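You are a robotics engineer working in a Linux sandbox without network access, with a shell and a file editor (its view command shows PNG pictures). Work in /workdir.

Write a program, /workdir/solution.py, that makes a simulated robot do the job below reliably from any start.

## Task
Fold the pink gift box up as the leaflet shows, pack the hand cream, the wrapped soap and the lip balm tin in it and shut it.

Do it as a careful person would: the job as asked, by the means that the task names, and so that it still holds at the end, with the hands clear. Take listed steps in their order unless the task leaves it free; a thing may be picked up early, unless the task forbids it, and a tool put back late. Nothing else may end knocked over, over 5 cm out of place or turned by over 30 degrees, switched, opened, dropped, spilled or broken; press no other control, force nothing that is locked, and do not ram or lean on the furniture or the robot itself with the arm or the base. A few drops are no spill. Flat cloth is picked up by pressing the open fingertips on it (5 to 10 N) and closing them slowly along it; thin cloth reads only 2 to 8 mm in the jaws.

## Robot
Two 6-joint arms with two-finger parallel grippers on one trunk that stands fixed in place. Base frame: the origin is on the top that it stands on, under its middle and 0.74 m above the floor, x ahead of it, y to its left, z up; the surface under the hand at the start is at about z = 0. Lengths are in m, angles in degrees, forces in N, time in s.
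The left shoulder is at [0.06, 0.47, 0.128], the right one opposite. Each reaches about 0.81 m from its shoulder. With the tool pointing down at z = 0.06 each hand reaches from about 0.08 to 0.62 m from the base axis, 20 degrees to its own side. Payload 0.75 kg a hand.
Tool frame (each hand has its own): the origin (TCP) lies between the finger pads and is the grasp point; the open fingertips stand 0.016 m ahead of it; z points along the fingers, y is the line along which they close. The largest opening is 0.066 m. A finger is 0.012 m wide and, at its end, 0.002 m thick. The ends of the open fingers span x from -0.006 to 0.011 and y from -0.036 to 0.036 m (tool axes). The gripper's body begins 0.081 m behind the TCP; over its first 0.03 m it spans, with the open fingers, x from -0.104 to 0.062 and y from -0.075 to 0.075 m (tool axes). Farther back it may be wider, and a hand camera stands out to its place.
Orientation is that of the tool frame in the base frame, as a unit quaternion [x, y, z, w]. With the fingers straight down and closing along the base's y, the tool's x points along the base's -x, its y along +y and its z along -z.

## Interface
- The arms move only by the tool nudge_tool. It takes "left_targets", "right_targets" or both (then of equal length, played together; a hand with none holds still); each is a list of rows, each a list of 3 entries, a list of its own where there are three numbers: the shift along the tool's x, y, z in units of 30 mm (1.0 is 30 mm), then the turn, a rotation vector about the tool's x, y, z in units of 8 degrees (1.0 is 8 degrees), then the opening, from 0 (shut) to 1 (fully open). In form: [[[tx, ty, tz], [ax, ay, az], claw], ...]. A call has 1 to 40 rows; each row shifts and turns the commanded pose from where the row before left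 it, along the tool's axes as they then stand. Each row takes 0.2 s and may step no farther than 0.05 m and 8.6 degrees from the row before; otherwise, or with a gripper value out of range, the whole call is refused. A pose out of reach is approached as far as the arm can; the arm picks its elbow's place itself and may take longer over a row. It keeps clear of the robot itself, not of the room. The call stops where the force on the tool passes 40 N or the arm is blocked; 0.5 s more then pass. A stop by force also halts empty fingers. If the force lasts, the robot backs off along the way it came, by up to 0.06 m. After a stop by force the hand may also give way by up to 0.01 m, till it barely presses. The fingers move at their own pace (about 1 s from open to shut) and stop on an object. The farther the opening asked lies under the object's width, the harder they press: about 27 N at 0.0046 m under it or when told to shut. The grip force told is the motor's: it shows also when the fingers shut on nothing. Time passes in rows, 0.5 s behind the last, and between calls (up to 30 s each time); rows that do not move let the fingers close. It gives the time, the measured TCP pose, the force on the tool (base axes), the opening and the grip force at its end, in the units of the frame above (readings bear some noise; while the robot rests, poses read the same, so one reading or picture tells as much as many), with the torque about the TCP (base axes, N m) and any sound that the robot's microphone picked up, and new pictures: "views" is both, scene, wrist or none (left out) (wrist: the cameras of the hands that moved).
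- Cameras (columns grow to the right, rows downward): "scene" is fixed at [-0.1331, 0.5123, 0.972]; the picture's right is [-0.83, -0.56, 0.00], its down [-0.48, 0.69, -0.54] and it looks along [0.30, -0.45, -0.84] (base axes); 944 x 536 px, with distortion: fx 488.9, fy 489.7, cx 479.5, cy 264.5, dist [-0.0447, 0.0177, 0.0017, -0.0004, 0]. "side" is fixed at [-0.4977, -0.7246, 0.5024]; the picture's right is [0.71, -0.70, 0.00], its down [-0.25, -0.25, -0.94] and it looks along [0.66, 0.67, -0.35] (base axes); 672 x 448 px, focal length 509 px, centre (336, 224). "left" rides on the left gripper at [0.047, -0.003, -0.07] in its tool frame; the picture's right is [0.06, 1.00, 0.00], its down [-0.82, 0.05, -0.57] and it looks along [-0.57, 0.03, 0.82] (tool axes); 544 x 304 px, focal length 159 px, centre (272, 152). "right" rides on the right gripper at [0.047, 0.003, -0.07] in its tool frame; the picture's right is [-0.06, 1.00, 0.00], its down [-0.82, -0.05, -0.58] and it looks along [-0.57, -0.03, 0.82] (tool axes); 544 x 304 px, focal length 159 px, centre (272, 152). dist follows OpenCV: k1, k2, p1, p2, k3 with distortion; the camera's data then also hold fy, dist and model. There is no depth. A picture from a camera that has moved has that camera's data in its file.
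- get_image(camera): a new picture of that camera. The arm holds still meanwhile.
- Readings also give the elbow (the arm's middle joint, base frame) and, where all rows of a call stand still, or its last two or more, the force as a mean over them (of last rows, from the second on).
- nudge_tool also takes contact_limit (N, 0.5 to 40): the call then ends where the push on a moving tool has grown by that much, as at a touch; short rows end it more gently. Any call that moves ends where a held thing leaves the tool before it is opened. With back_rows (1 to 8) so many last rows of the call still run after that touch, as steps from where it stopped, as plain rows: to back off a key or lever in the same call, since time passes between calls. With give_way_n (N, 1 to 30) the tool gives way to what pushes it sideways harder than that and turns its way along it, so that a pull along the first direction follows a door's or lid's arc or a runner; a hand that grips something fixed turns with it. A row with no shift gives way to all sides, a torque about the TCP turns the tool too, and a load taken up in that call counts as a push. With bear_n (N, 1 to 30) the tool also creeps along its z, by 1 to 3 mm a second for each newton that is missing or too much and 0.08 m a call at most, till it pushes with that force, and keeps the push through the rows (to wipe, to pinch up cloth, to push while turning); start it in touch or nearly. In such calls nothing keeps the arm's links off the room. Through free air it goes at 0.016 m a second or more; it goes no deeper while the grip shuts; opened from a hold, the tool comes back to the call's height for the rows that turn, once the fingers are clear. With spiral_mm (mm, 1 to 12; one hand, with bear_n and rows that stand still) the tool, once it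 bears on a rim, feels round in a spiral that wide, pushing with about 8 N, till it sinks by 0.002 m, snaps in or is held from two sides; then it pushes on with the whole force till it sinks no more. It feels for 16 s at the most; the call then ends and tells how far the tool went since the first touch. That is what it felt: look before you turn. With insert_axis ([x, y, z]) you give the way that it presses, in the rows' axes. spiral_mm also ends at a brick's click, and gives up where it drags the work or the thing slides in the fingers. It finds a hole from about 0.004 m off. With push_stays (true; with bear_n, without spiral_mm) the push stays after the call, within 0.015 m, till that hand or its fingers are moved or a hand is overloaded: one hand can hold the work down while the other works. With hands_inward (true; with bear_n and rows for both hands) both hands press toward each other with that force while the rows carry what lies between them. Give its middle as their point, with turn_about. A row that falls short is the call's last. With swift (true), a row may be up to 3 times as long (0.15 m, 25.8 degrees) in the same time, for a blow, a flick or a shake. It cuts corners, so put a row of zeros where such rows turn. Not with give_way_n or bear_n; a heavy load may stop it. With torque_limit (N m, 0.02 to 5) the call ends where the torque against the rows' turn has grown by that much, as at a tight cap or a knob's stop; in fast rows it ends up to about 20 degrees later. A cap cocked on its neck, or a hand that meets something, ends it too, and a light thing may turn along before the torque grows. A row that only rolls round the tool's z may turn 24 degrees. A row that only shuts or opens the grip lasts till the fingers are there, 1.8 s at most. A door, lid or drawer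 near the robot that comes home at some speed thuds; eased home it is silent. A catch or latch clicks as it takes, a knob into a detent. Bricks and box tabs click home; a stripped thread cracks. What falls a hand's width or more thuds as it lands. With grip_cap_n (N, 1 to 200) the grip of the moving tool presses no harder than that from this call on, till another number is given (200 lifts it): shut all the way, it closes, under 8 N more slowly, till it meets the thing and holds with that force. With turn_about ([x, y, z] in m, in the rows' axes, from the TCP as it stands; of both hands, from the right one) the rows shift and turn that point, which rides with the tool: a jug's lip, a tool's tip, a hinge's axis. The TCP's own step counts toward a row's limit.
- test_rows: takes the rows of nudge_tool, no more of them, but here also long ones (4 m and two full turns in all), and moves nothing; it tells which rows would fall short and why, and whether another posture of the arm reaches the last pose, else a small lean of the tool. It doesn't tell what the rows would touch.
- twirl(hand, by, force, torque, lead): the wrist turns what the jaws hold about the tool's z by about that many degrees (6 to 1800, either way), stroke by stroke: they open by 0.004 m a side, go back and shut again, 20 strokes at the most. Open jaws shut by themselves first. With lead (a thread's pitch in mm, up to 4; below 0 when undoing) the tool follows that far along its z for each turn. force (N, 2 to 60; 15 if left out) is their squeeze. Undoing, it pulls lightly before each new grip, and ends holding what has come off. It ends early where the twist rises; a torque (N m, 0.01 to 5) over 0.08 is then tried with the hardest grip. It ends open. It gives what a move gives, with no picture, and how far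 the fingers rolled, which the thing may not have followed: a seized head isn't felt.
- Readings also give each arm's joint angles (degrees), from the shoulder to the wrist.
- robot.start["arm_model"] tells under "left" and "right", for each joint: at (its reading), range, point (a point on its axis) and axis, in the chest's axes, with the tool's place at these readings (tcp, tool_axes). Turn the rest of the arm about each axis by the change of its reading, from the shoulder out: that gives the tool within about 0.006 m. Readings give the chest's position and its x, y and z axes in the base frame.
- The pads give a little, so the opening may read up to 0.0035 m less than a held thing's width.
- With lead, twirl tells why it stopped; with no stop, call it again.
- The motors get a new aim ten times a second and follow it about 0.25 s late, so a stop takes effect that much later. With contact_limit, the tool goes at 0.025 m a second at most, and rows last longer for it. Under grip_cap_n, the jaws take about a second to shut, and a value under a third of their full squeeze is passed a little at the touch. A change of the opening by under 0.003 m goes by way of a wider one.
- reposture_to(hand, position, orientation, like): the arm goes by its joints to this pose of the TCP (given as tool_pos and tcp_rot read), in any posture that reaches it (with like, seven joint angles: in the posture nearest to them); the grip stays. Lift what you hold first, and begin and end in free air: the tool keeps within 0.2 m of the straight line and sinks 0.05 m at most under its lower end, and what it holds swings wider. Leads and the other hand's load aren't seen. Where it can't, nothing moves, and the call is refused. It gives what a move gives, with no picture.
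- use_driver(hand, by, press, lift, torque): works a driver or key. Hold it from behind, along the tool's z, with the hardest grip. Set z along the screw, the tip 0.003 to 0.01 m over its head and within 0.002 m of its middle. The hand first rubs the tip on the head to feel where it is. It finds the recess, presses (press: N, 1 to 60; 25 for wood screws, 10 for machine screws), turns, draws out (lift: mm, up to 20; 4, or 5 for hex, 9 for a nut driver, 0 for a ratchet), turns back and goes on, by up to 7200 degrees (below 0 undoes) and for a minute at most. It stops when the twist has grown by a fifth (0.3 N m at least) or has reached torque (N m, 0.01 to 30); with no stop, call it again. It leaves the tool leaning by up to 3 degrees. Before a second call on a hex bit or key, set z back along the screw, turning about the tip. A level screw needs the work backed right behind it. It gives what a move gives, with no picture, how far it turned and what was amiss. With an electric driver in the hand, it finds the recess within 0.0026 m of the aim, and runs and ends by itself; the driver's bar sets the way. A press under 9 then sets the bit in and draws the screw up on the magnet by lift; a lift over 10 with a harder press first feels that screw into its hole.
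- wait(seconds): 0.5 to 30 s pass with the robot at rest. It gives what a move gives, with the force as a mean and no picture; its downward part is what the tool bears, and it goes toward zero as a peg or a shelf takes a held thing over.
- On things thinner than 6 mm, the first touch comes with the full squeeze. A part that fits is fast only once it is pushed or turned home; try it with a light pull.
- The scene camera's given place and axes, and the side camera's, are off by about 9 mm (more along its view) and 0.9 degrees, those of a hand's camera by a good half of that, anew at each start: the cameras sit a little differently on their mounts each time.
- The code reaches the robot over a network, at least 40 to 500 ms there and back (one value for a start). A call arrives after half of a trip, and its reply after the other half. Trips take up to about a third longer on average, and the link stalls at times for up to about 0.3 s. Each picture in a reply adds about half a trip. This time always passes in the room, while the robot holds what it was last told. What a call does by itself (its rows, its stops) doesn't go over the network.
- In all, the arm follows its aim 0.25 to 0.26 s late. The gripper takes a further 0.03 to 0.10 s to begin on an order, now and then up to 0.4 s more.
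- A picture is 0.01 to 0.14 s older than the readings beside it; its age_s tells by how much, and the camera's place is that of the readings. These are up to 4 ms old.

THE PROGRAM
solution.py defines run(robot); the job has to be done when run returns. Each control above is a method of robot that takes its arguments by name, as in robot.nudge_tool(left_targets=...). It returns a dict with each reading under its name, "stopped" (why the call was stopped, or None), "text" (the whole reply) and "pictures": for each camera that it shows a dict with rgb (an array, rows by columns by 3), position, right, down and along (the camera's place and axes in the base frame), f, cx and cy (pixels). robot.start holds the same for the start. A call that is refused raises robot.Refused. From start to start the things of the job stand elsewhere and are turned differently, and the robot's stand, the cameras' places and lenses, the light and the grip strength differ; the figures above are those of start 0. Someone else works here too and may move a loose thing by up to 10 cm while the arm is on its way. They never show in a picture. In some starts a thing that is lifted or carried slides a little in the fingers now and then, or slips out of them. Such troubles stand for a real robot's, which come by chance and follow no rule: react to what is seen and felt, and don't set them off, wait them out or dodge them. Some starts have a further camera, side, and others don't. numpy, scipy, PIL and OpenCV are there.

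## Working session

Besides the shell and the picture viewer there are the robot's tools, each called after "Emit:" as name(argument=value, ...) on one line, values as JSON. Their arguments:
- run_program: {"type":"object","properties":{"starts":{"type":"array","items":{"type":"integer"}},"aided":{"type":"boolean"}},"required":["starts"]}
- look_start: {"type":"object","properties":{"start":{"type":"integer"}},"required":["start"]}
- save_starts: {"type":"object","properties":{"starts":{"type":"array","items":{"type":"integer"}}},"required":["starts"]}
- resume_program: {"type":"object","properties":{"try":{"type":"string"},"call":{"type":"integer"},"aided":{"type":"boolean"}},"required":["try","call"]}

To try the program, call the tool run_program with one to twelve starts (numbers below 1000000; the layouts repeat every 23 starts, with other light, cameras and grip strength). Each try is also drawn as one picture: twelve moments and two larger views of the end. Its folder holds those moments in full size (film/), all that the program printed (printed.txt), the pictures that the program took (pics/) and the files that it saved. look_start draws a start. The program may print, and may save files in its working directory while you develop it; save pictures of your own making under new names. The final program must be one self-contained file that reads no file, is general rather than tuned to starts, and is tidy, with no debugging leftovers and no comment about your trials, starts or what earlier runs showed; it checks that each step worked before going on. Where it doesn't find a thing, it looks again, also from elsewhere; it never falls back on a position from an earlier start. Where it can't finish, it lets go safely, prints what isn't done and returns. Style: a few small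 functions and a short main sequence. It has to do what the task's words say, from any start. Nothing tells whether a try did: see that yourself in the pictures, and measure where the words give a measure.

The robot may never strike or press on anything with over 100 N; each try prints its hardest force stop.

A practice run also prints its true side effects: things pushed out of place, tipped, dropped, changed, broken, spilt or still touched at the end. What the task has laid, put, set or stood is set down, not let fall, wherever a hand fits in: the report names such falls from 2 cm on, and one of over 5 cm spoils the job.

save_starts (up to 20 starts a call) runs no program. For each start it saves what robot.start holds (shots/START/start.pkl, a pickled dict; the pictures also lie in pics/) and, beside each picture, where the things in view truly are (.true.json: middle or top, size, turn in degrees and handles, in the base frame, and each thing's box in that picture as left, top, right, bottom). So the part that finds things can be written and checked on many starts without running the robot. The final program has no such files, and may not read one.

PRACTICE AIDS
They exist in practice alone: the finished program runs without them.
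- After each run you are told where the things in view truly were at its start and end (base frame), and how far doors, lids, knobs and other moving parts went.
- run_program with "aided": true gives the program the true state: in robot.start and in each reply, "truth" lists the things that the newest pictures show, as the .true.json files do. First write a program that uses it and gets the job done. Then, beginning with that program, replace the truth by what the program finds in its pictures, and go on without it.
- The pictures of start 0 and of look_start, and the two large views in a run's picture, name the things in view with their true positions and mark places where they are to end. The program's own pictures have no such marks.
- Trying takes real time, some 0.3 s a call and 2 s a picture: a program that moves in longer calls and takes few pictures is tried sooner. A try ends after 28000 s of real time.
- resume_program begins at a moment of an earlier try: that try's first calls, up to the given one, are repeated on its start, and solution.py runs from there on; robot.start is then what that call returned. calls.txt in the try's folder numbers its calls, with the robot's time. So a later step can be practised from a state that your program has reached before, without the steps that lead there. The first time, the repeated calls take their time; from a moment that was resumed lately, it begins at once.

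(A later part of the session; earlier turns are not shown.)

Emit:
run_program(starts=[134,135,136,137,138,139,140,141,142,143,144,145])

```text
start 134: the program ran to its end; ended at 1016 s after 403 calls; force stops 0; side effects: none; picture: runs/094_start134/film.png
truly, at the start (base frame, m): pink gift box middle [0.234, -0.102, 0.002], turned 178.0 degrees; hand cream middle [0.241, 0.304, 0.019], turned -83.0 degrees; pink gift box inside top [0.234, -0.104, 0.003], turned 178.0 degrees; wrapped soap middle [0.169, 0.295, 0.019], turned -83.0 degrees; lip balm tin middle [0.093, 0.286, 0.019], turned -83.0 degrees; pink gift box left front ear middle [0.345, 0.007, 0.002], turned to -0.0 degrees (shut 90.0, open 0.0); pink gift box front wall middle [0.238, 0.01, 0.002], turned to -0.0 degrees (shut 90.0, open 0.0); pink gift box wall top middle [0.239, 0.039, 0.002], turned to -0.0 degrees (shut 90.0, open 0.0); pink gift box inner wall middle [0.24, 0.068, 0.002], turned to -0.0 degrees (shut 90.0, open 0.0); pink gift box left side middle [0.342, -0.105, 0.002], turned to -0.0 degrees (shut 90.0, open 0.0); gift box leaflet middle [0.493, -0.079, 0.133], turned -78.0 degrees; pink gift box right front ear middle [0.131, 0.014, 0.002], turned to -0.0 degrees (shut 90.0, open 0.0); pink gift box right side middle [0.127, -0.099, 0.002], turned to -0.0 degrees (shut 90.0, open 0.0); pink gift box left back ear middle [0.338, -0.217, 0.002], turned to 0.0 degrees (shut 90.0, open 0.0); pink gift box back wall middle [0.231, -0.214, 0.002], turned to -0.0 degrees (shut 90.0, open 0.0); pink gift box right back ear middle [0.124, -0.211, 0.002], turned to 0.0 degrees (shut 90.0, open 0.0)
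truly, at the end (base frame, m): pink gift box middle [0.179, -0.009, 0.002], turned -180.0 degrees; hand cream middle [0.172, -0.047, 0.013], turned 1.0 degrees; pink gift box inside top [0.179, -0.011, 0.003], turned -180.0 degrees; wrapped soap middle [0.202, 0.016, 0.013], turned 90.0 degrees; lip balm tin middle [0.147, 0.011, 0.013], turned 6.0 degrees; gift goods board middle [0.167, 0.295, 0.005], turned -83.0 degrees; pink gift box left back ear middle [0.232, -0.092, 0.027], turned to 89.7 degrees (shut 90.0, open 0.0); gift box leaflet middle [0.493, -0.079, 0.133], turned -78.0 degrees; pink gift box back wall middle [0.179, -0.097, 0.027], turned to 87.6 degrees (shut 90.0, open 0.0); pink gift box left front ear middle [0.231, 0.074, 0.027], turned to 89.6 degrees (shut 90.0, open 0.0); pink gift box wall top middle [0.179, 0.074, 0.053], turned to 81.9 degrees (shut 90.0, open 0.0); pink gift box front wall middle [0.179, 0.078, 0.027], turned to 89.5 degrees (shut 90.0, open 0.0); pink gift box inner wall middle [0.179, 0.07, 0.028], turned to 97.2 degrees (shut 90.0, open 0.0); pink gift box lid flap middle [0.179, 0.066, 0.03], turned to 86.9 degrees (shut 90.0, open 0.0); pink gift box right back ear middle [0.126, -0.093, 0.027], turned to 90.1 degrees (shut 90.0, open 0.0); pink gift box left lid wing middle [0.254, -0.013, 0.032], turned to 96.6 degrees (shut 90.0, open 0.0)
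truly, parts that move: pink gift box left front ear turns from 90 (shut) to 0 (open) degrees: -0 at the start, -40.4 to 151.3 on the way, 89.6 at the end; pink gift box front wall turns from 90 (shut) to 0 (open) degrees: -0 at the start, -0.1 to 90.2 on the way, 89.5 at the end; pink gift box wall top turns from 90 (shut) to 0 (open) degrees: -0 at the start, -0 to 95.2 on the way, 81.9 at the end; pink gift box inner wall turns from 90 (shut) to 0 (open) degrees: -0 at the start, -0.3 to 109.5 on the way, 97.2 at the end; pink gift box left side turns from 90 (shut) to 0 (open) degrees: -0 at the start, -0 to 149.7 on the way, 89.7 at the end; pink gift box right front ear turns from 90 (shut) to 0 (open) degrees: -0 at the start, -70 to 151.9 on the way, 89.6 at the end; pink gift box right side turns from 90 (shut) to 0 (open) degrees: -0 at the start, -0 to 158.2 on the way, 89.7 at the end; pink gift box left back ear turns from 90 (shut) to 0 (open) degrees: 0 at the start, -40.4 to 151.9 on the way, 89.7 at the end
The box is folded, packed and shut.

start 135: the program ran to its end; ended at 952 s after 395 calls; force stops 0; side effects: none; picture: runs/094_start135/film.png
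truly, at the start (base frame, m): pink gift box middle [0.209, -0.103, 0.002], turned -170.0 degrees; hand cream middle [0.26, 0.316, 0.019], turned -70.0 degrees; pink gift box inside top [0.209, -0.105, 0.003], turned -170.0 degrees; wrapped soap middle [0.191, 0.292, 0.019], turned -70.0 degrees; lip balm tin middle [0.12, 0.266, 0.019], turned -70.0 degrees; pink gift box lid flap middle [0.264, -0.42, 0.002], turned to 0.0 degrees (shut 90.0, open 0.0); pink gift box left lid wing middle [0.343, -0.306, 0.002], turned to 0.0 degrees (shut 90.0, open 0.0); pink gift box lid middle [0.247, -0.319, 0.002], turned to 0.0 degrees (shut 90.0, open 0.0); pink gift box right lid wing middle [0.152, -0.339, 0.002], turned to 0.0 degrees (shut 90.0, open 0.0); gift goods board middle [0.19, 0.291, 0.005], turned -70.0 degrees; pink gift box left back ear middle [0.334, -0.195, 0.002], turned to 0.0 degrees (shut 90.0, open 0.0); pink gift box back wall middle [0.228, -0.214, 0.002], turned to -0.0 degrees (shut 90.0, open 0.0); pink gift box right back ear middle [0.123, -0.232, 0.002], turned to 0.0 degrees (shut 90.0, open 0.0); pink gift box inner wall middle [0.18, 0.064, 0.002], turned to -0.0 degrees (shut 90.0, open 0.0); gift box leaflet middle [0.441, -0.058, 0.133], turned -85.0 degrees; pink gift box left front ear middle [0.295, 0.026, 0.002], turned to -0.0 degrees (shut 90.0, open 0.0)
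truly, at the end (base frame, m): pink gift box middle [0.187, -0.005, 0.002], turned -180.0 degrees; hand cream middle [0.181, -0.045, 0.013], turned 2.0 degrees; wrapped soap middle [0.209, 0.018, 0.013], turned 90.0 degrees; lip balm tin middle [0.153, 0.014, 0.013], turned 20.0 degrees; gift goods board middle [0.189, 0.291, 0.005], turned -70.0 degrees; pink gift box left back ear middle [0.241, -0.088, 0.027], turned to 89.8 degrees (shut 90.0, open 0.0); gift box leaflet middle [0.441, -0.058, 0.133], turned -85.0 degrees; pink gift box left front ear middle [0.239, 0.078, 0.027], turned to 89.6 degrees (shut 90.0, open 0.0); pink gift box wall top middle [0.187, 0.078, 0.053], turned to 87.3 degrees (shut 90.0, open 0.0); pink gift box back wall middle [0.188, -0.093, 0.027], turned to 87.6 degrees (shut 90.0, open 0.0); pink gift box front wall middle [0.187, 0.081, 0.027], turned to 89.4 degrees (shut 90.0, open 0.0); pink gift box inner wall middle [0.187, 0.074, 0.028], turned to 91.9 degrees (shut 90.0, open 0.0); pink gift box lid flap middle [0.187, 0.07, 0.03], turned to 86.9 degrees (shut 90.0, open 0.0); pink gift box right front ear middle [0.134, 0.078, 0.027], turned to 89.6 degrees (shut 90.0, open 0.0); pink gift box left lid wing middle [0.262, -0.009, 0.032], turned to 95.6 degrees (shut 90.0, open 0.0); pink gift box left side middle [0.269, -0.005, 0.027], turned to 89.6 degrees (shut 90.0, open 0.0)
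truly, parts that move: pink gift box lid flap turns from 90 (shut) to 0 (open) degrees: 0 at the start, 0 to 134.1 on the way, 86.9 at the end; pink gift box left lid wing turns from 90 (shut) to 0 (open) degrees: 0 at the start, 0 to 161 on the way, 95.6 at the end; pink gift box lid turns from 90 (shut) to 0 (open) degrees: 0 at the start, -3 to 93.6 on the way, 92.9 at the end; pink gift box right lid wing turns from 90 (shut) to 0 (open) degrees: 0 at the start, 0 to 157.4 on the way, 93.7 at the end; pink gift box left back ear turns from 90 (shut) to 0 (open) degrees: 0 at the start, -36.2 to 153.8 on the way, 89.8 at the end; pink gift box back wall turns from 90 (shut) to 0 (open) degrees: -0 at the start, -0.3 to 90.5 on the way, 87.6 at the end; pink gift box right back ear turns from 90 (shut) to 0 (open) degrees: 0 at the start, -66.6 to 153.8 on the way, 90.3 at the end; pink gift box inner wall turns from 90 (shut) to 0 (open) degrees: -0 at the start, -0.3 to 105.2 on the way, 91.9 at the end
The box is folded, packed and shut.

start 136: the program ran to its end; ended at 1069 s after 452 calls; force stops 0; side effects: none; picture: runs/094_start136/film.png
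truly, at the start (base frame, m): pink gift box middle [0.199, -0.099, 0.002], turned 173.0 degrees; hand cream middle [0.256, 0.282, 0.019], turned -96.0 degrees; pink gift box inside top [0.198, -0.101, 0.003], turned 173.0 degrees; wrapped soap middle [0.183, 0.289, 0.019], turned -96.0 degrees; lip balm tin middle [0.107, 0.297, 0.019], turned -96.0 degrees; pink gift box left lid wing middle [0.266, -0.332, 0.002], turned to 0.0 degrees (shut 90.0, open 0.0); pink gift box lid flap middle [0.157, -0.418, 0.002], turned to 0.0 degrees (shut 90.0, open 0.0); gift goods board middle [0.181, 0.289, 0.005], turned -96.0 degrees; pink gift box left back ear middle [0.29, -0.224, 0.002], turned to 0.0 degrees (shut 90.0, open 0.0); pink gift box lid middle [0.17, -0.316, 0.002], turned to 0.0 degrees (shut 90.0, open 0.0); pink gift box back wall middle [0.184, -0.21, 0.002], turned to -0.0 degrees (shut 90.0, open 0.0); pink gift box right lid wing middle [0.074, -0.307, 0.002], turned to 0.0 degrees (shut 90.0, open 0.0); pink gift box left side middle [0.305, -0.113, 0.002], turned to -0.0 degrees (shut 90.0, open 0.0); pink gift box inner wall middle [0.221, 0.069, 0.002], turned to -0.0 degrees (shut 90.0, open 0.0); gift box leaflet middle [0.499, -0.056, 0.133], turned -82.0 degrees
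truly, at the end (base frame, m): pink gift box middle [0.173, -0.011, 0.002], turned -179.0 degrees; hand cream middle [0.17, -0.048, 0.013], turned 1.0 degrees; pink gift box inside top [0.173, -0.013, 0.003], turned -179.0 degrees; wrapped soap middle [0.193, 0.018, 0.013], turned 90.0 degrees; lip balm tin middle [0.139, 0.011, 0.013], turned 19.0 degrees; gift goods board middle [0.181, 0.29, 0.005], turned -96.0 degrees; pink gift box left back ear middle [0.227, -0.093, 0.027], turned to 89.8 degrees (shut 90.0, open 0.0); pink gift box back wall middle [0.174, -0.099, 0.027], turned to 87.5 degrees (shut 90.0, open 0.0); pink gift box left front ear middle [0.224, 0.073, 0.027], turned to 89.6 degrees (shut 90.0, open 0.0); pink gift box wall top middle [0.172, 0.073, 0.053], turned to 84.4 degrees (shut 90.0, open 0.0); pink gift box front wall middle [0.171, 0.076, 0.027], turned to 89.5 degrees (shut 90.0, open 0.0); pink gift box inner wall middle [0.172, 0.069, 0.028], turned to 94.7 degrees (shut 90.0, open 0.0); gift box leaflet middle [0.499, -0.056, 0.133], turned -82.0 degrees; pink gift box lid flap middle [0.172, 0.064, 0.033], turned to 87.6 degrees (shut 90.0, open 0.0); pink gift box right back ear middle [0.121, -0.095, 0.027], turned to 89.9 degrees (shut 90.0, open 0.0); pink gift box left lid wing middle [0.248, -0.014, 0.033], turned to 95.7 degrees (shut 90.0, open 0.0)
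truly, parts that move: pink gift box left lid wing turns from 90 (shut) to 0 (open) degrees: 0 at the start, 0 to 160.9 on the way, 95.7 at the end; pink gift box lid flap turns from 90 (shut) to 0 (open) degrees: 0 at the start, 0 to 140.1 on the way, 87.6 at the end; pink gift box left back ear turns from 90 (shut) to 0 (open) degrees: 0 at the start, -38.5 to 152.7 on the way, 89.8 at the end; pink gift box lid turns from 90 (shut) to 0 (open) degrees: 0 at the start, -2.9 to 93.9 on the way, 92.1 at the end; pink gift box back wall turns from 90 (shut) to 0 (open) degrees: -0 at the start, -0.7 to 90.5 on the way, 87.5 at the end; pink gift box right lid wing turns from 90 (shut) to 0 (open) degrees: 0 at the start, 0 to 159.1 on the way, 94.7 at the end; pink gift box left side turns from 90 (shut) to 0 (open) degrees: -0 at the start, -0 to 149.3 on the way, 89.6 at the end; pink gift box inner wall turns from 90 (shut) to 0 (open) degrees: -0 at the start, -0.2 to 109.1 on the way, 94.7 at the end
Trying to pack the soap: it is not in the hand
Trying to pack the lip balm: it is not in the hand
The box is folded, packed and shut.

start 137: the program ran to its end; ended at 1171 s after 496 calls; force stops 0; side effects: none; picture: runs/094_start137/film.png
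truly, at the start (base frame, m): pink gift box middle [0.209, -0.114, 0.002], turned 148.0 degrees; hand cream middle [0.238, 0.252, 0.019], turned -93.0 degrees; pink gift box inside top [0.208, -0.115, 0.003], turned 148.0 degrees; wrapped soap middle [0.165, 0.256, 0.019], turned -93.0 degrees; lip balm tin middle [0.089, 0.261, 0.019], turned -93.0 degrees; gift goods board middle [0.163, 0.257, 0.005], turned -93.0 degrees; pink gift box left lid wing middle [0.174, -0.354, 0.002], turned to 0.0 degrees (shut 90.0, open 0.0); pink gift box left back ear middle [0.241, -0.265, 0.002], turned to 0.0 degrees (shut 90.0, open 0.0); pink gift box left side middle [0.3, -0.17, 0.002], turned to -0.0 degrees (shut 90.0, open 0.0); pink gift box lid middle [0.094, -0.3, 0.002], turned to 0.0 degrees (shut 90.0, open 0.0); gift box leaflet middle [0.514, 0.05, 0.133], turned -86.0 degrees; pink gift box back wall middle [0.15, -0.209, 0.002], turned to -0.0 degrees (shut 90.0, open 0.0); pink gift box lid flap middle [0.04, -0.387, 0.002], turned to 0.0 degrees (shut 90.0, open 0.0); pink gift box inner wall middle [0.298, 0.03, 0.002], turned to -0.0 degrees (shut 90.0, open 0.0); pink gift box left front ear middle [0.359, -0.075, 0.002], turned to -0.0 degrees (shut 90.0, open 0.0)
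truly, at the end (base frame, m): pink gift box middle [0.175, -0.014, 0.002], turned 179.0 degrees; hand cream middle [0.173, -0.053, 0.013], turned 0.0 degrees; pink gift box inside top [0.175, -0.016, 0.003], turned 179.0 degrees; wrapped soap middle [0.2, 0.021, 0.013], turned 90.0 degrees; lip balm tin middle [0.144, 0.007, 0.013], turned -3.0 degrees; gift goods board middle [0.163, 0.257, 0.005], turned -93.0 degrees; pink gift box left back ear middle [0.227, -0.098, 0.027], turned to 90.6 degrees (shut 90.0, open 0.0); pink gift box back wall middle [0.174, -0.102, 0.027], turned to 87.7 degrees (shut 90.0, open 0.0); pink gift box left front ear middle [0.229, 0.068, 0.027], turned to 89.6 degrees (shut 90.0, open 0.0); pink gift box wall top middle [0.177, 0.069, 0.053], turned to 82.8 degrees (shut 90.0, open 0.0); pink gift box front wall middle [0.177, 0.072, 0.027], turned to 89.5 degrees (shut 90.0, open 0.0); pink gift box inner wall middle [0.177, 0.065, 0.028], turned to 96.4 degrees (shut 90.0, open 0.0); pink gift box right back ear middle [0.121, -0.096, 0.027], turned to 90.2 degrees (shut 90.0, open 0.0); pink gift box lid flap middle [0.177, 0.061, 0.03], turned to 86.8 degrees (shut 90.0, open 0.0); gift box leaflet middle [0.514, 0.05, 0.133], turned -86.0 degrees; pink gift box left lid wing middle [0.251, -0.02, 0.032], turned to 93.1 degrees (shut 90.0, open 0.0)
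truly, parts that move: pink gift box left lid wing turns from 90 (shut) to 0 (open) degrees: 0 at the start, 0 to 156.6 on the way, 93.1 at the end; pink gift box left back ear turns from 90 (shut) to 0 (open) degrees: 0 at the start, -27.9 to 154.4 on the way, 90.6 at the end; pink gift box left side turns from 90 (shut) to 0 (open) degrees: -0 at the start, -0 to 146.8 on the way, 89.6 at the end; pink gift box lid turns from 90 (shut) to 0 (open) degrees: 0 at the start, -2.9 to 93.2 on the way, 93 at the end; pink gift box back wall turns from 90 (shut) to 0 (open) degrees: -0 at the start, -0.4 to 90.5 on the way, 87.7 at the end; pink gift box lid flap turns from 90 (shut) to 0 (open) degrees: 0 at the start, 0 to 128.8 on the way, 86.8 at the end; pink gift box inner wall turns from 90 (shut) to 0 (open) degrees: -0 at the start, -0.3 to 109.3 on the way, 96.4 at the end; pink gift box left front ear turns from 90 (shut) to 0 (open) degrees: -0 at the start, -27.9 to 155.1 on the way, 89.6 at the end
Trying to fold up the far side: the box doesn't slide into place
Trying to pack the soap: it is not in the box
The box is folded, packed and shut.

start 138: the program ran to its end; ended at 1143 s after 445 calls; force stops 0; side effects: none; picture: runs/094_start138/film.png
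truly, at the start (base frame, m): pink gift box middle [0.185, -0.021, 0.002], turned -166.0 degrees; hand cream middle [0.198, 0.279, 0.019], turned -104.0 degrees; pink gift box inside top [0.185, -0.023, 0.003], turned -166.0 degrees; wrapped soap middle [0.127, 0.296, 0.019], turned -104.0 degrees; lip balm tin middle [0.053, 0.314, 0.019], turned -104.0 degrees; pink gift box lid flap middle [0.26, -0.334, 0.002], turned to 0.0 degrees (shut 90.0, open 0.0); pink gift box left lid wing middle [0.331, -0.215, 0.002], turned to 0.0 degrees (shut 90.0, open 0.0); pink gift box lid middle [0.236, -0.234, 0.002], turned to 0.0 degrees (shut 90.0, open 0.0); gift goods board middle [0.125, 0.297, 0.005], turned -104.0 degrees; pink gift box right lid wing middle [0.143, -0.26, 0.002], turned to 0.0 degrees (shut 90.0, open 0.0); pink gift box left front ear middle [0.263, 0.114, 0.002], turned to -0.0 degrees (shut 90.0, open 0.0); pink gift box left back ear middle [0.315, -0.105, 0.002], turned to 0.0 degrees (shut 90.0, open 0.0); pink gift box inner wall middle [0.145, 0.144, 0.002], turned to -0.0 degrees (shut 90.0, open 0.0); gift box leaflet middle [0.449, 0.044, 0.133], turned -92.0 degrees; pink gift box back wall middle [0.211, -0.13, 0.002], turned to -0.0 degrees (shut 90.0, open 0.0); pink gift box wall top middle [0.152, 0.116, 0.002], turned to -0.0 degrees (shut 90.0, open 0.0)
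truly, at the end (base frame, m): pink gift box middle [0.184, -0.008, 0.002], turned 179.0 degrees; hand cream middle [0.183, -0.047, 0.013], turned 1.0 degrees; pink gift box inside top [0.184, -0.01, 0.003], turned 179.0 degrees; wrapped soap middle [0.207, 0.015, 0.013], turned 89.0 degrees; lip balm tin middle [0.151, 0.013, 0.013], turned -14.0 degrees; gift goods board middle [0.125, 0.297, 0.005], turned -104.0 degrees; pink gift box left back ear middle [0.236, -0.092, 0.027], turned to 90.4 degrees (shut 90.0, open 0.0); pink gift box left front ear middle [0.237, 0.075, 0.027], turned to 89.6 degrees (shut 90.0, open 0.0); pink gift box wall top middle [0.184, 0.075, 0.053], turned to 83.2 degrees (shut 90.0, open 0.0); gift box leaflet middle [0.449, 0.044, 0.133], turned -92.0 degrees; pink gift box back wall middle [0.183, -0.096, 0.027], turned to 87.7 degrees (shut 90.0, open 0.0); pink gift box front wall middle [0.184, 0.079, 0.027], turned to 89.5 degrees (shut 90.0, open 0.0); pink gift box inner wall middle [0.184, 0.072, 0.028], turned to 95.9 degrees (shut 90.0, open 0.0); pink gift box lid flap middle [0.184, 0.067, 0.029], turned to 86.6 degrees (shut 90.0, open 0.0); pink gift box right back ear middle [0.13, -0.091, 0.027], turned to 90.3 degrees (shut 90.0, open 0.0); pink gift box right front ear middle [0.132, 0.076, 0.027], turned to 89.6 degrees (shut 90.0, open 0.0)
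truly, parts that move: pink gift box lid flap turns from 90 (shut) to 0 (open) degrees: 0 at the start, 0 to 129.6 on the way, 86.6 at the end; pink gift box left lid wing turns from 90 (shut) to 0 (open) degrees: 0 at the start, 0 to 158.1 on the way, 94.1 at the end; pink gift box lid turns from 90 (shut) to 0 (open) degrees: 0 at the start, -3 to 94.1 on the way, 93.2 at the end; pink gift box right lid wing turns from 90 (shut) to 0 (open) degrees: 0 at the start, 0 to 160.3 on the way, 95.3 at the end; pink gift box left front ear turns from 90 (shut) to 0 (open) degrees: -0 at the start, -40.1 to 152.3 on the way, 89.6 at the end; pink gift box left back ear turns from 90 (shut) to 0 (open) degrees: 0 at the start, -40 to 153.9 on the way, 90.4 at the end; pink gift box inner wall turns from 90 (shut) to 0 (open) degrees: -0 at the start, -0.2 to 109.3 on the way, 95.9 at the end; pink gift box back wall turns from 90 (shut) to 0 (open) degrees: -0 at the start, -0.5 to 90.5 on the way, 87.7 at the end
Trying to find the box: the box has moved
Trying to fold up the far side: the fingers slip off the left side
The box is folded, packed and shut.

start 139: the program ran to its end; ended at 992 s after 397 calls; force stops 0; side effects: none; picture: runs/094_start139/film.png
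truly, at the start (base frame, m): pink gift box middle [0.185, -0.102, 0.002], turned 170.0 degrees; hand cream middle [0.218, 0.258, 0.019], turned -99.0 degrees; pink gift box inside top [0.185, -0.104, 0.003], turned 170.0 degrees; wrapped soap middle [0.146, 0.27, 0.019], turned -99.0 degrees; lip balm tin middle [0.071, 0.282, 0.019], turned -99.0 degrees; pink gift box left lid wing middle [0.243, -0.338, 0.002], turned to 0.0 degrees (shut 90.0, open 0.0); pink gift box left back ear middle [0.272, -0.231, 0.002], turned to 0.0 degrees (shut 90.0, open 0.0); pink gift box lid flap middle [0.131, -0.42, 0.002], turned to 0.0 degrees (shut 90.0, open 0.0); pink gift box lid middle [0.149, -0.319, 0.002], turned to 0.0 degrees (shut 90.0, open 0.0); pink gift box back wall middle [0.167, -0.213, 0.002], turned to -0.0 degrees (shut 90.0, open 0.0); gift goods board middle [0.144, 0.27, 0.005], turned -99.0 degrees; pink gift box left side middle [0.291, -0.12, 0.002], turned to -0.0 degrees (shut 90.0, open 0.0); pink gift box right lid wing middle [0.053, -0.306, 0.002], turned to 0.0 degrees (shut 90.0, open 0.0)
truly, at the end (base frame, m): pink gift box middle [0.185, -0.008, 0.002], turned 180.0 degrees; hand cream middle [0.18, -0.046, 0.013], turned 0.0 degrees; pink gift box inside top [0.185, -0.01, 0.003], turned 180.0 degrees; wrapped soap middle [0.209, 0.014, 0.013], turned 90.0 degrees; lip balm tin middle [0.152, 0.013, 0.013], turned -9.0 degrees; gift goods board middle [0.144, 0.27, 0.005], turned -99.0 degrees; pink gift box left back ear middle [0.238, -0.092, 0.027], turned to 89.6 degrees (shut 90.0, open 0.0); pink gift box left front ear middle [0.238, 0.075, 0.027], turned to 89.6 degrees (shut 90.0, open 0.0); pink gift box back wall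 middle [0.184, -0.096, 0.027], turned to 87.6 degrees (shut 90.0, open 0.0); pink gift box wall top middle [0.186, 0.075, 0.053], turned to 81.5 degrees (shut 90.0, open 0.0); pink gift box front wall middle [0.186, 0.079, 0.027], turned to 89.5 degrees (shut 90.0, open 0.0); pink gift box inner wall middle [0.186, 0.072, 0.028], turned to 97.6 degrees (shut 90.0, open 0.0); pink gift box lid flap middle [0.185, 0.067, 0.03], turned to 87.0 degrees (shut 90.0, open 0.0); pink gift box right back ear middle [0.131, -0.091, 0.027], turned to 90.2 degrees (shut 90.0, open 0.0); gift box leaflet middle [0.481, -0.028, 0.133], turned -98.0 degrees; pink gift box left lid wing middle [0.259, -0.012, 0.032], turned to 98.7 degrees (shut 90.0, open 0.0)
truly, parts that move: pink gift box left lid wing turns from 90 (shut) to 0 (open) degrees: 0 at the start, 0 to 165.6 on the way, 98.7 at the end; pink gift box left back ear turns from 90 (shut) to 0 (open) degrees: 0 at the start, -39.5 to 151.1 on the way, 89.6 at the end; pink gift box lid flap turns from 90 (shut) to 0 (open) degrees: 0 at the start, 0 to 135.1 on the way, 87 at the end; pink gift box lid turns from 90 (shut) to 0 (open) degrees: 0 at the start, -3 to 93 on the way, 92.7 at the end; pink gift box back wall turns from 90 (shut) to 0 (open) degrees: -0 at the start, -0.5 to 90.5 on the way, 87.6 at the end; pink gift box left side turns from 90 (shut) to 0 (open) degrees: -0 at the start, -0 to 149.5 on the way, 89.6 at the end; pink gift box right lid wing turns from 90 (shut) to 0 (open) degrees: 0 at the start, 0 to 164.9 on the way, 98.1 at the end; pink gift box inner wall turns from 90 (shut) to 0 (open) degrees: -0 at the start, -0.2 to 109.4 on the way, 97.6 at the end
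The box is folded, packed and shut.

start 140: the program ran to its end; ended at 1172 s after 430 calls; force stops 0; side effects: none; picture: runs/094_start140/film.png
truly, at the start (base frame, m): pink gift box middle [0.166, -0.035, 0.002], turned -179.0 degrees; hand cream middle [0.228, 0.295, 0.019], turned -75.0 degrees; pink gift box inside top [0.166, -0.036, 0.003], turned -179.0 degrees; wrapped soap middle [0.158, 0.275, 0.019], turned -75.0 degrees; lip balm tin middle [0.085, 0.255, 0.019], turned -75.0 degrees; gift box leaflet middle [0.447, 0.015, 0.133], turned -96.0 degrees; pink gift box left side middle [0.273, -0.032, 0.002], turned to -0.0 degrees (shut 90.0, open 0.0); pink gift box left front ear middle [0.27, 0.08, 0.002], turned to -0.0 degrees (shut 90.0, open 0.0); pink gift box front wall middle [0.163, 0.078, 0.002], turned to -0.0 degrees (shut 90.0, open 0.0); pink gift box left back ear middle [0.275, -0.144, 0.002], turned to 0.0 degrees (shut 90.0, open 0.0); pink gift box wall top middle [0.163, 0.107, 0.002], turned to -0.0 degrees (shut 90.0, open 0.0); pink gift box inner wall middle [0.162, 0.135, 0.002], turned to -0.0 degrees (shut 90.0, open 0.0); pink gift box back wall middle [0.168, -0.147, 0.002], turned to -0.0 degrees (shut 90.0, open 0.0); pink gift box right side middle [0.059, -0.037, 0.002], turned to -0.0 degrees (shut 90.0, open 0.0); pink gift box right front ear middle [0.056, 0.075, 0.002], turned to -0.0 degrees (shut 90.0, open 0.0); pink gift box left lid wing middle [0.268, -0.255, 0.002], turned to 0.0 degrees (shut 90.0, open 0.0)
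truly, at the end (base frame, m): pink gift box middle [0.183, -0.008, 0.002], turned 179.0 degrees; hand cream middle [0.176, -0.044, 0.013], turned 1.0 degrees; pink gift box inside top [0.183, -0.009, 0.003], turned 179.0 degrees; wrapped soap middle [0.204, 0.018, 0.013], turned 89.0 degrees; lip balm tin middle [0.148, 0.014, 0.013], turned 15.0 degrees; gift goods board middle [0.156, 0.275, 0.005], turned -75.0 degrees; pink gift box left back ear middle [0.235, -0.092, 0.027], turned to 90.1 degrees (shut 90.0, open 0.0); pink gift box left front ear middle [0.237, 0.075, 0.027], turned to 89.6 degrees (shut 90.0, open 0.0); pink gift box back wall middle [0.182, -0.095, 0.027], turned to 87.6 degrees (shut 90.0, open 0.0); pink gift box wall top middle [0.184, 0.076, 0.053], turned to 82.2 degrees (shut 90.0, open 0.0); pink gift box front wall middle [0.184, 0.079, 0.027], turned to 89.5 degrees (shut 90.0, open 0.0); pink gift box inner wall middle [0.184, 0.072, 0.028], turned to 96.9 degrees (shut 90.0, open 0.0); pink gift box lid flap middle [0.184, 0.067, 0.03], turned to 86.9 degrees (shut 90.0, open 0.0); pink gift box right back ear middle [0.128, -0.09, 0.027], turned to 90.5 degrees (shut 90.0, open 0.0); gift box leaflet middle [0.447, 0.015, 0.133], turned -96.0 degrees; pink gift box right front ear middle [0.132, 0.077, 0.027], turned to 89.6 degrees (shut 90.0, open 0.0)
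truly, parts that move: pink gift box left side turns from 90 (shut) to 0 (open) degrees: -0 at the start, -0 to 150.7 on the way, 89.6 at the end; pink gift box left front ear turns from 90 (shut) to 0 (open) degrees: -0 at the start, -44.1 to 151.7 on the way, 89.6 at the end; pink gift box front wall turns from 90 (shut) to 0 (open) degrees: -0 at the start, -0.1 to 90.5 on the way, 89.5 at the end; pink gift box left back ear turns from 90 (shut) to 0 (open) degrees: 0 at the start, -44 to 152.1 on the way, 90.1 at the end; pink gift box wall top turns from 90 (shut) to 0 (open) degrees: -0 at the start, -0 to 96.9 on the way, 82.2 at the end; pink gift box inner wall turns from 90 (shut) to 0 (open) degrees: -0 at the start, -0.2 to 109.7 on the way, 96.9 at the end; pink gift box back wall turns from 90 (shut) to 0 (open) degrees: -0 at the start, -0 to 90.5 on the way, 87.6 at the end; pink gift box right side turns from 90 (shut) to 0 (open) degrees: -0 at the start, -0 to 155.5 on the way, 89.6 at the end
Trying to fold up the far side: the fingers slip off the left side
The box is folded, packed and shut.

start 141: the program ran to its end; ended at 1052 s after 402 calls; force stops 0; side effects: none; picture: runs/094_start141/film.png
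truly, at the start (base frame, m): pink gift box middle [0.22, -0.022, 0.002], turned 173.0 degrees; hand cream middle [0.258, 0.283, 0.019], turned -84.0 degrees; pink gift box inside top [0.22, -0.023, 0.003], turned 173.0 degrees; wrapped soap middle [0.185, 0.275, 0.019], turned -84.0 degrees; lip balm tin middle [0.11, 0.268, 0.019], turned -84.0 degrees; pink gift box left lid wing middle [0.288, -0.255, 0.002], turned to 0.0 degrees (shut 90.0, open 0.0); gift goods board middle [0.183, 0.275, 0.005], turned -84.0 degrees; pink gift box lid flap middle [0.18, -0.341, 0.002], turned to 0.0 degrees (shut 90.0, open 0.0); pink gift box inner wall middle [0.241, 0.147, 0.002], turned to -0.0 degrees (shut 90.0, open 0.0); pink gift box lid middle [0.192, -0.239, 0.002], turned to 0.0 degrees (shut 90.0, open 0.0); pink gift box wall top middle [0.237, 0.118, 0.002], turned to -0.0 degrees (shut 90.0, open 0.0); pink gift box left back ear middle [0.312, -0.146, 0.002], turned to 0.0 degrees (shut 90.0, open 0.0); pink gift box front wall middle [0.234, 0.09, 0.002], turned to -0.0 degrees (shut 90.0, open 0.0); pink gift box left front ear middle [0.34, 0.077, 0.002], turned to -0.0 degrees (shut 90.0, open 0.0); gift box leaflet middle [0.521, 0.05, 0.133], turned -76.0 degrees; pink gift box right lid wing middle [0.096, -0.231, 0.002], turned to 0.0 degrees (shut 90.0, open 0.0)
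truly, at the end (base frame, m): pink gift box middle [0.184, -0.007, 0.002], turned 180.0 degrees; hand cream middle [0.179, -0.046, 0.013], turned -2.0 degrees; pink gift box inside top [0.184, -0.008, 0.003], turned 180.0 degrees; wrapped soap middle [0.206, 0.018, 0.013], turned 90.0 degrees; lip balm tin middle [0.152, 0.013, 0.013], turned 6.0 degrees; gift goods board middle [0.183, 0.275, 0.005], turned -84.0 degrees; pink gift box left back ear middle [0.237, -0.09, 0.027], turned to 90.2 degrees (shut 90.0, open 0.0); pink gift box left front ear middle [0.236, 0.077, 0.027], turned to 89.6 degrees (shut 90.0, open 0.0); pink gift box wall top middle [0.184, 0.077, 0.053], turned to 83.7 degrees (shut 90.0, open 0.0); pink gift box back wall middle [0.184, -0.094, 0.027], turned to 87.7 degrees (shut 90.0, open 0.0); pink gift box front wall middle [0.184, 0.08, 0.027], turned to 89.5 degrees (shut 90.0, open 0.0); pink gift box inner wall middle [0.184, 0.073, 0.028], turned to 95.5 degrees (shut 90.0, open 0.0); pink gift box lid flap middle [0.184, 0.069, 0.028], turned to 86.2 degrees (shut 90.0, open 0.0); pink gift box right back ear middle [0.131, -0.09, 0.027], turned to 90.2 degrees (shut 90.0, open 0.0); pink gift box right front ear middle [0.131, 0.077, 0.027], turned to 89.6 degrees (shut 90.0, open 0.0); gift box leaflet middle [0.521, 0.05, 0.133], turned -76.0 degrees
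truly, parts that move: pink gift box left lid wing turns from 90 (shut) to 0 (open) degrees: 0 at the start, 0 to 158.5 on the way, 94.3 at the end; pink gift box lid flap turns from 90 (shut) to 0 (open) degrees: 0 at the start, 0 to 129.2 on the way, 86.2 at the end; pink gift box inner wall turns from 90 (shut) to 0 (open) degrees: -0 at the start, -0.4 to 109.2 on the way, 95.5 at the end; pink gift box lid turns from 90 (shut) to 0 (open) degrees: 0 at the start, -2.9 to 93.5 on the way, 93.5 at the end; pink gift box wall top turns from 90 (shut) to 0 (open) degrees: -0 at the start, -0.7 to 96.9 on the way, 83.7 at the end; pink gift box left back ear turns from 90 (shut) to 0 (open) degrees: 0 at the start, -32.3 to 154.1 on the way, 90.2 at the end; pink gift box front wall turns from 90 (shut) to 0 (open) degrees: -0 at the start, -0.1 to 90.5 on the way, 89.5 at the end; pink gift box left front ear turns from 90 (shut) to 0 (open) degrees: -0 at the start, -32.4 to 153.9 on the way, 89.6 at the end
The box is folded, packed and shut.

start 142: the program ran to its end; ended at 1015 s after 415 calls; force stops 0; side effects: none; picture: runs/094_start142/film.png
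truly, at the start (base frame, m): pink gift box middle [0.199, -0.032, 0.002], turned -156.0 degrees; hand cream middle [0.24, 0.263, 0.019], turned -111.0 degrees; pink gift box inside top [0.199, -0.033, 0.003], turned -156.0 degrees; wrapped soap middle [0.172, 0.289, 0.019], turned -111.0 degrees; lip balm tin middle [0.101, 0.316, 0.019], turned -111.0 degrees; pink gift box lid flap middle [0.328, -0.326, 0.002], turned to 0.0 degrees (shut 90.0, open 0.0); gift goods board middle [0.17, 0.29, 0.005], turned -111.0 degrees; pink gift box lid middle [0.287, -0.232, 0.002], turned to 0.0 degrees (shut 90.0, open 0.0); pink gift box left lid wing middle [0.377, -0.196, 0.002], turned to 0.0 degrees (shut 90.0, open 0.0); pink gift box right lid wing middle [0.2, -0.274, 0.002], turned to 0.0 degrees (shut 90.0, open 0.0); pink gift box left front ear middle [0.251, 0.114, 0.002], turned to -0.0 degrees (shut 90.0, open 0.0); gift box leaflet middle [0.491, -0.083, 0.133], turned -78.0 degrees; pink gift box back wall middle [0.244, -0.134, 0.002], turned to -0.0 degrees (shut 90.0, open 0.0); pink gift box inner wall middle [0.13, 0.124, 0.002], turned to -0.0 degrees (shut 90.0, open 0.0); pink gift box wall top middle [0.142, 0.098, 0.002], turned to -0.0 degrees (shut 90.0, open 0.0); pink gift box left back ear middle [0.342, -0.091, 0.002], turned to 0.0 degrees (shut 90.0, open 0.0)
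truly, at the end (base frame, m): pink gift box middle [0.184, -0.005, 0.002], turned 180.0 degrees; hand cream middle [0.179, -0.043, 0.013], turned 0.0 degrees; pink gift box inside top [0.184, -0.006, 0.003], turned 180.0 degrees; wrapped soap middle [0.205, 0.023, 0.013], turned 90.0 degrees; lip balm tin middle [0.15, 0.017, 0.013], turned -21.0 degrees; gift goods board middle [0.17, 0.29, 0.005], turned -111.0 degrees; pink gift box left back ear middle [0.237, -0.088, 0.027], turned to 89.8 degrees (shut 90.0, open 0.0); gift box leaflet middle [0.491, -0.083, 0.133], turned -78.0 degrees; pink gift box left front ear middle [0.236, 0.079, 0.027], turned to 89.6 degrees (shut 90.0, open 0.0); pink gift box wall top middle [0.184, 0.079, 0.053], turned to 81.8 degrees (shut 90.0, open 0.0); pink gift box back wall middle [0.184, -0.092, 0.027], turned to 87.6 degrees (shut 90.0, open 0.0); pink gift box front wall middle [0.184, 0.082, 0.027], turned to 89.5 degrees (shut 90.0, open 0.0); pink gift box inner wall middle [0.184, 0.075, 0.028], turned to 97.4 degrees (shut 90.0, open 0.0); pink gift box lid flap middle [0.184, 0.071, 0.03], turned to 86.8 degrees (shut 90.0, open 0.0); pink gift box right back ear middle [0.131, -0.088, 0.027], turned to 90.2 degrees (shut 90.0, open 0.0); pink gift box right front ear middle [0.132, 0.079, 0.027], turned to 89.6 degrees (shut 90.0, open 0.0)
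truly, parts that move: pink gift box lid flap turns from 90 (shut) to 0 (open) degrees: 0 at the start, 0 to 135.3 on the way, 86.8 at the end; pink gift box lid turns from 90 (shut) to 0 (open) degrees: 0 at the start, -2.9 to 92.9 on the way, 92.9 at the end; pink gift box left lid wing turns from 90 (shut) to 0 (open) degrees: 0 at the start, 0 to 164.1 on the way, 97.5 at the end; pink gift box right lid wing turns from 90 (shut) to 0 (open) degrees: 0 at the start, 0 to 155.6 on the way, 92.7 at the end; pink gift box left front ear turns from 90 (shut) to 0 (open) degrees: -0 at the start, -33 to 152 on the way, 89.6 at the end; pink gift box back wall turns from 90 (shut) to 0 (open) degrees: -0 at the start, -0.5 to 90.5 on the way, 87.6 at the end; pink gift box inner wall turns from 90 (shut) to 0 (open) degrees: -0 at the start, -0.4 to 109.5 on the way, 97.4 at the end; pink gift box wall top turns from 90 (shut) to 0 (open) degrees: -0 at the start, -0 to 96.9 on the way, 81.8 at the end
The box is folded, packed and shut.

start 143: the program ran to its end; ended at 991 s after 404 calls; force stops 0; side effects: none; picture: runs/094_start143/film.png
truly, at the start (base frame, m): pink gift box middle [0.166, -0.078, 0.002], turned -175.0 degrees; hand cream middle [0.233, 0.256, 0.019], turned -99.0 degrees; pink gift box inside top [0.166, -0.079, 0.003], turned -175.0 degrees; wrapped soap middle [0.161, 0.268, 0.019], turned -99.0 degrees; lip balm tin middle [0.085, 0.28, 0.019], turned -99.0 degrees; pink gift box left lid wing middle [0.28, -0.292, 0.002], turned to 0.0 degrees (shut 90.0, open 0.0); pink gift box lid flap middle [0.191, -0.398, 0.002], turned to 0.0 degrees (shut 90.0, open 0.0); gift goods board middle [0.159, 0.268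, 0.005], turned -99.0 degrees; pink gift box lid middle [0.183, -0.296, 0.002], turned to 0.0 degrees (shut 90.0, open 0.0); pink gift box left back ear middle [0.282, -0.181, 0.002], turned to 0.0 degrees (shut 90.0, open 0.0); pink gift box right lid wing middle [0.087, -0.307, 0.002], turned to 0.0 degrees (shut 90.0, open 0.0); pink gift box back wall middle [0.175, -0.19, 0.002], turned to -0.0 degrees (shut 90.0, open 0.0); pink gift box inner wall middle [0.153, 0.091, 0.002], turned to -0.0 degrees (shut 90.0, open 0.0); pink gift box wall top middle [0.155, 0.063, 0.002], turned to -0.0 degrees (shut 90.0, open 0.0); pink gift box left front ear middle [0.264, 0.043, 0.002], turned to -0.0 degrees (shut 90.0, open 0.0)
truly, at the end (base frame, m): pink gift box middle [0.186, -0.008, 0.002], turned -180.0 degrees; hand cream middle [0.182, -0.046, 0.013], turned 1.0 degrees; pink gift box inside top [0.186, -0.01, 0.003], turned -180.0 degrees; wrapped soap middle [0.21, 0.02, 0.013], turned 90.0 degrees; lip balm tin middle [0.156, 0.015, 0.013], turned -9.0 degrees; gift goods board middle [0.159, 0.268, 0.005], turned -99.0 degrees; pink gift box left back ear middle [0.239, -0.091, 0.027], turned to 89.7 degrees (shut 90.0, open 0.0); pink gift box left front ear middle [0.238, 0.075, 0.027], turned to 89.6 degrees (shut 90.0, open 0.0); pink gift box wall top middle [0.186, 0.075, 0.053], turned to 83.7 degrees (shut 90.0, open 0.0); pink gift box back wall middle [0.186, -0.096, 0.027], turned to 87.5 degrees (shut 90.0, open 0.0); pink gift box front wall middle [0.186, 0.079, 0.027], turned to 89.5 degrees (shut 90.0, open 0.0); pink gift box inner wall middle [0.186, 0.072, 0.028], turned to 95.4 degrees (shut 90.0, open 0.0); pink gift box lid flap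 middle [0.186, 0.067, 0.033], turned to 87.8 degrees (shut 90.0, open 0.0); pink gift box right back ear middle [0.133, -0.091, 0.027], turned to 89.9 degrees (shut 90.0, open 0.0); gift box leaflet middle [0.501, 0.029, 0.133], turned -83.0 degrees; pink gift box right front ear middle [0.133, 0.075, 0.027], turned to 89.6 degrees (shut 90.0, open 0.0)
truly, parts that move: pink gift box left lid wing turns from 90 (shut) to 0 (open) degrees: 0 at the start, 0 to 164 on the way, 97.7 at the end; pink gift box lid flap turns from 90 (shut) to 0 (open) degrees: 0 at the start, 0 to 136.1 on the way, 87.8 at the end; pink gift box lid turns from 90 (shut) to 0 (open) degrees: 0 at the start, -3 to 93.4 on the way, 91.8 at the end; pink gift box left back ear turns from 90 (shut) to 0 (open) degrees: 0 at the start, -38.3 to 151.5 on the way, 89.7 at the end; pink gift box right lid wing turns from 90 (shut) to 0 (open) degrees: 0 at the start, 0 to 159.9 on the way, 95.3 at the end; pink gift box back wall turns from 90 (shut) to 0 (open) degrees: -0 at the start, -0.5 to 90.5 on the way, 87.5 at the end; pink gift box inner wall turns from 90 (shut) to 0 (open) degrees: -0 at the start, -0.3 to 108.9 on the way, 95.4 at the end; pink gift box wall top turns from 90 (shut) to 0 (open) degrees: -0 at the start, -0 to 96.8 on the way, 83.7 at the end
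The box is folded, packed and shut.

start 144: the program ran to its end; ended at 977 s after 397 calls; force stops 0; side effects: none; picture: runs/094_start144/film.png
truly, at the start (base frame, m): pink gift box middle [0.18, -0.044, 0.002], turned -178.0 degrees; hand cream middle [0.237, 0.259, 0.019], turned -102.0 degrees; pink gift box inside top [0.18, -0.046, 0.003], turned -178.0 degrees; wrapped soap middle [0.165, 0.274, 0.019], turned -102.0 degrees; lip balm tin middle [0.091, 0.289, 0.019], turned -102.0 degrees; pink gift box left side middle [0.287, -0.04, 0.002], turned to -0.0 degrees (shut 90.0, open 0.0); gift box leaflet middle [0.465, 0.039, 0.133], turned -102.0 degrees; pink gift box left front ear middle [0.282, 0.073, 0.002], turned to -0.0 degrees (shut 90.0, open 0.0); pink gift box front wall middle [0.175, 0.068, 0.002], turned to -0.0 degrees (shut 90.0, open 0.0); pink gift box wall top middle [0.174, 0.097, 0.002], turned to -0.0 degrees (shut 90.0, open 0.0); pink gift box left back ear middle [0.291, -0.151, 0.002], turned to 0.0 degrees (shut 90.0, open 0.0); pink gift box inner wall middle [0.173, 0.125, 0.002], turned to -0.0 degrees (shut 90.0, open 0.0); pink gift box back wall middle [0.185, -0.156, 0.002], turned to -0.0 degrees (shut 90.0, open 0.0); pink gift box right side middle [0.073, -0.049, 0.002], turned to -0.0 degrees (shut 90.0, open 0.0); pink gift box right front ear middle [0.068, 0.064, 0.002], turned to -0.0 degrees (shut 90.0, open 0.0); pink gift box left lid wing middle [0.286, -0.262, 0.002], turned to 0.0 degrees (shut 90.0, open 0.0)
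truly, at the end (base frame, m): pink gift box middle [0.182, -0.006, 0.002], turned -179.0 degrees; hand cream middle [0.179, -0.043, 0.013], turned 2.0 degrees; pink gift box inside top [0.182, -0.007, 0.003], turned -179.0 degrees; wrapped soap middle [0.204, 0.019, 0.013], turned 91.0 degrees; lip balm tin middle [0.149, 0.016, 0.013], turned -12.0 degrees; gift goods board middle [0.163, 0.274, 0.005], turned -102.0 degrees; pink gift box left back ear middle [0.236, -0.088, 0.027], turned to 90.0 degrees (shut 90.0, open 0.0); pink gift box left front ear middle [0.233, 0.078, 0.027], turned to 89.6 degrees (shut 90.0, open 0.0); pink gift box back wall middle [0.183, -0.093, 0.027], turned to 87.6 degrees (shut 90.0, open 0.0); pink gift box wall top middle [0.181, 0.078, 0.053], turned to 88.9 degrees (shut 90.0, open 0.0); pink gift box front wall middle [0.181, 0.081, 0.027], turned to 89.4 degrees (shut 90.0, open 0.0); pink gift box inner wall middle [0.181, 0.074, 0.028], turned to 90.3 degrees (shut 90.0, open 0.0); pink gift box lid flap middle [0.181, 0.07, 0.03], turned to 87.0 degrees (shut 90.0, open 0.0); gift box leaflet middle [0.469, 0.039, 0.133], turned -101.0 degrees; pink gift box right back ear middle [0.13, -0.089, 0.027], turned to 89.9 degrees (shut 90.0, open 0.0); pink gift box right front ear middle [0.128, 0.077, 0.027], turned to 89.6 degrees (shut 90.0, open 0.0)
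truly, parts that move: pink gift box left side turns from 90 (shut) to 0 (open) degrees: -0 at the start, -0 to 147.8 on the way, 89.6 at the end; pink gift box left front ear turns from 90 (shut) to 0 (open) degrees: -0 at the start, -32.2 to 154.2 on the way, 89.6 at the end; pink gift box front wall turns from 90 (shut) to 0 (open) degrees: -0 at the start, -0 to 90.4 on the way, 89.4 at the end; pink gift box wall top turns from 90 (shut) to 0 (open) degrees: -0 at the start, -0 to 96.6 on the way, 88.9 at the end; pink gift box left back ear turns from 90 (shut) to 0 (open) degrees: 0 at the start, -32.1 to 154.6 on the way, 90 at the end; pink gift box inner wall turns from 90 (shut) to 0 (open) degrees: -0 at the start, -0.3 to 109.9 on the way, 90.3 at the end; pink gift box back wall turns from 90 (shut) to 0 (open) degrees: -0 at the start, -0.2 to 90.5 on the way, 87.6 at the end; pink gift box right side turns from 90 (shut) to 0 (open) degrees: -0 at the start, -0 to 159.4 on the way, 89.6 at the end
The box is folded, packed and shut.

start 145: the program ran to its end; ended at 1017 s after 439 calls; force stops 0; side effects: none; picture: runs/094_start145/film.png
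truly, at the start (base frame, m): pink gift box middle [0.199, -0.087, 0.002], turned 152.0 degrees; hand cream middle [0.234, 0.28, 0.019], turned -89.0 degrees; pink gift box inside top [0.198, -0.089, 0.003], turned 152.0 degrees; wrapped soap middle [0.161, 0.279, 0.019], turned -89.0 degrees; lip balm tin middle [0.085, 0.278, 0.019], turned -89.0 degrees; pink gift box left lid wing middle [0.179, -0.329, 0.002], turned to 0.0 degrees (shut 90.0, open 0.0); pink gift box left back ear middle [0.24, -0.237, 0.002], turned to 0.0 degrees (shut 90.0, open 0.0); gift goods board middle [0.159, 0.279, 0.005], turned -89.0 degrees; pink gift box left side middle [0.293, -0.138, 0.002], turned to -0.0 degrees (shut 90.0, open 0.0); pink gift box lid middle [0.095, -0.28, 0.002], turned to 0.0 degrees (shut 90.0, open 0.0); pink gift box lid flap middle [0.046, -0.371, 0.002], turned to 0.0 degrees (shut 90.0, open 0.0); pink gift box back wall middle [0.146, -0.186, 0.002], turned to -0.0 degrees (shut 90.0, open 0.0)
truly, at the end (base frame, m): pink gift box middle [0.175, -0.005, 0.002], turned 180.0 degrees; hand cream middle [0.174, -0.042, 0.013], turned 0.0 degrees; pink gift box inside top [0.175, -0.006, 0.003], turned 180.0 degrees; wrapped soap middle [0.2, 0.023, 0.013], turned 89.0 degrees; lip balm tin middle [0.146, 0.018, 0.013], turned 0.0 degrees; gift goods board middle [0.159, 0.279, 0.005], turned -89.0 degrees; pink gift box left back ear middle [0.227, -0.088, 0.027], turned to 89.5 degrees (shut 90.0, open 0.0); pink gift box left front ear middle [0.227, 0.078, 0.027], turned to 89.6 degrees (shut 90.0, open 0.0); pink gift box wall top middle [0.175, 0.079, 0.052], turned to 93.5 degrees (shut 90.0, open 0.0); gift box leaflet middle [0.503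, 0.079, 0.133], turned -94.0 degrees; pink gift box back wall middle [0.174, -0.092, 0.027], turned to 87.5 degrees (shut 90.0, open 0.0); pink gift box front wall middle [0.175, 0.082, 0.027], turned to 89.5 degrees (shut 90.0, open 0.0); pink gift box inner wall middle [0.175, 0.075, 0.027], turned to 85.7 degrees (shut 90.0, open 0.0); pink gift box lid flap middle [0.175, 0.071, 0.032], turned to 87.5 degrees (shut 90.0, open 0.0); pink gift box right back ear middle [0.121, -0.088, 0.027], turned to 89.6 degrees (shut 90.0, open 0.0); pink gift box right front ear middle [0.123, 0.079, 0.027], turned to 89.6 degrees (shut 90.0, open 0.0)
truly, parts that move: pink gift box left lid wing turns from 90 (shut) to 0 (open) degrees: 0 at the start, 0 to 165.2 on the way, 98.4 at the end; pink gift box left back ear turns from 90 (shut) to 0 (open) degrees: 0 at the start, -59.7 to 152 on the way, 89.5 at the end; pink gift box left side turns from 90 (shut) to 0 (open) degrees: -0 at the start, -0 to 155.1 on the way, 90.2 at the end; pink gift box lid turns from 90 (shut) to 0 (open) degrees: 0 at the start, -3 to 93.5 on the way, 92.2 at the end; pink gift box lid flap turns from 90 (shut) to 0 (open) degrees: 0 at the start, 0 to 134.3 on the way, 87.5 at the end; pink gift box back wall turns from 90 (shut) to 0 (open) degrees: -0 at the start, -0.3 to 90.5 on the way, 87.5 at the end; pink gift box right front ear turns from 90 (shut) to 0 (open) degrees: -0 at the start, -73.6 to 152.7 on the way, 89.6 at the end; pink gift box front wall turns from 90 (shut) to 0 (open) degrees: -0 at the start, -0.1 to 90.4 on the way, 89.5 at the end
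Trying to fold up the far side: the fingers slip off the left side
The box is folded, packed and shut.
```

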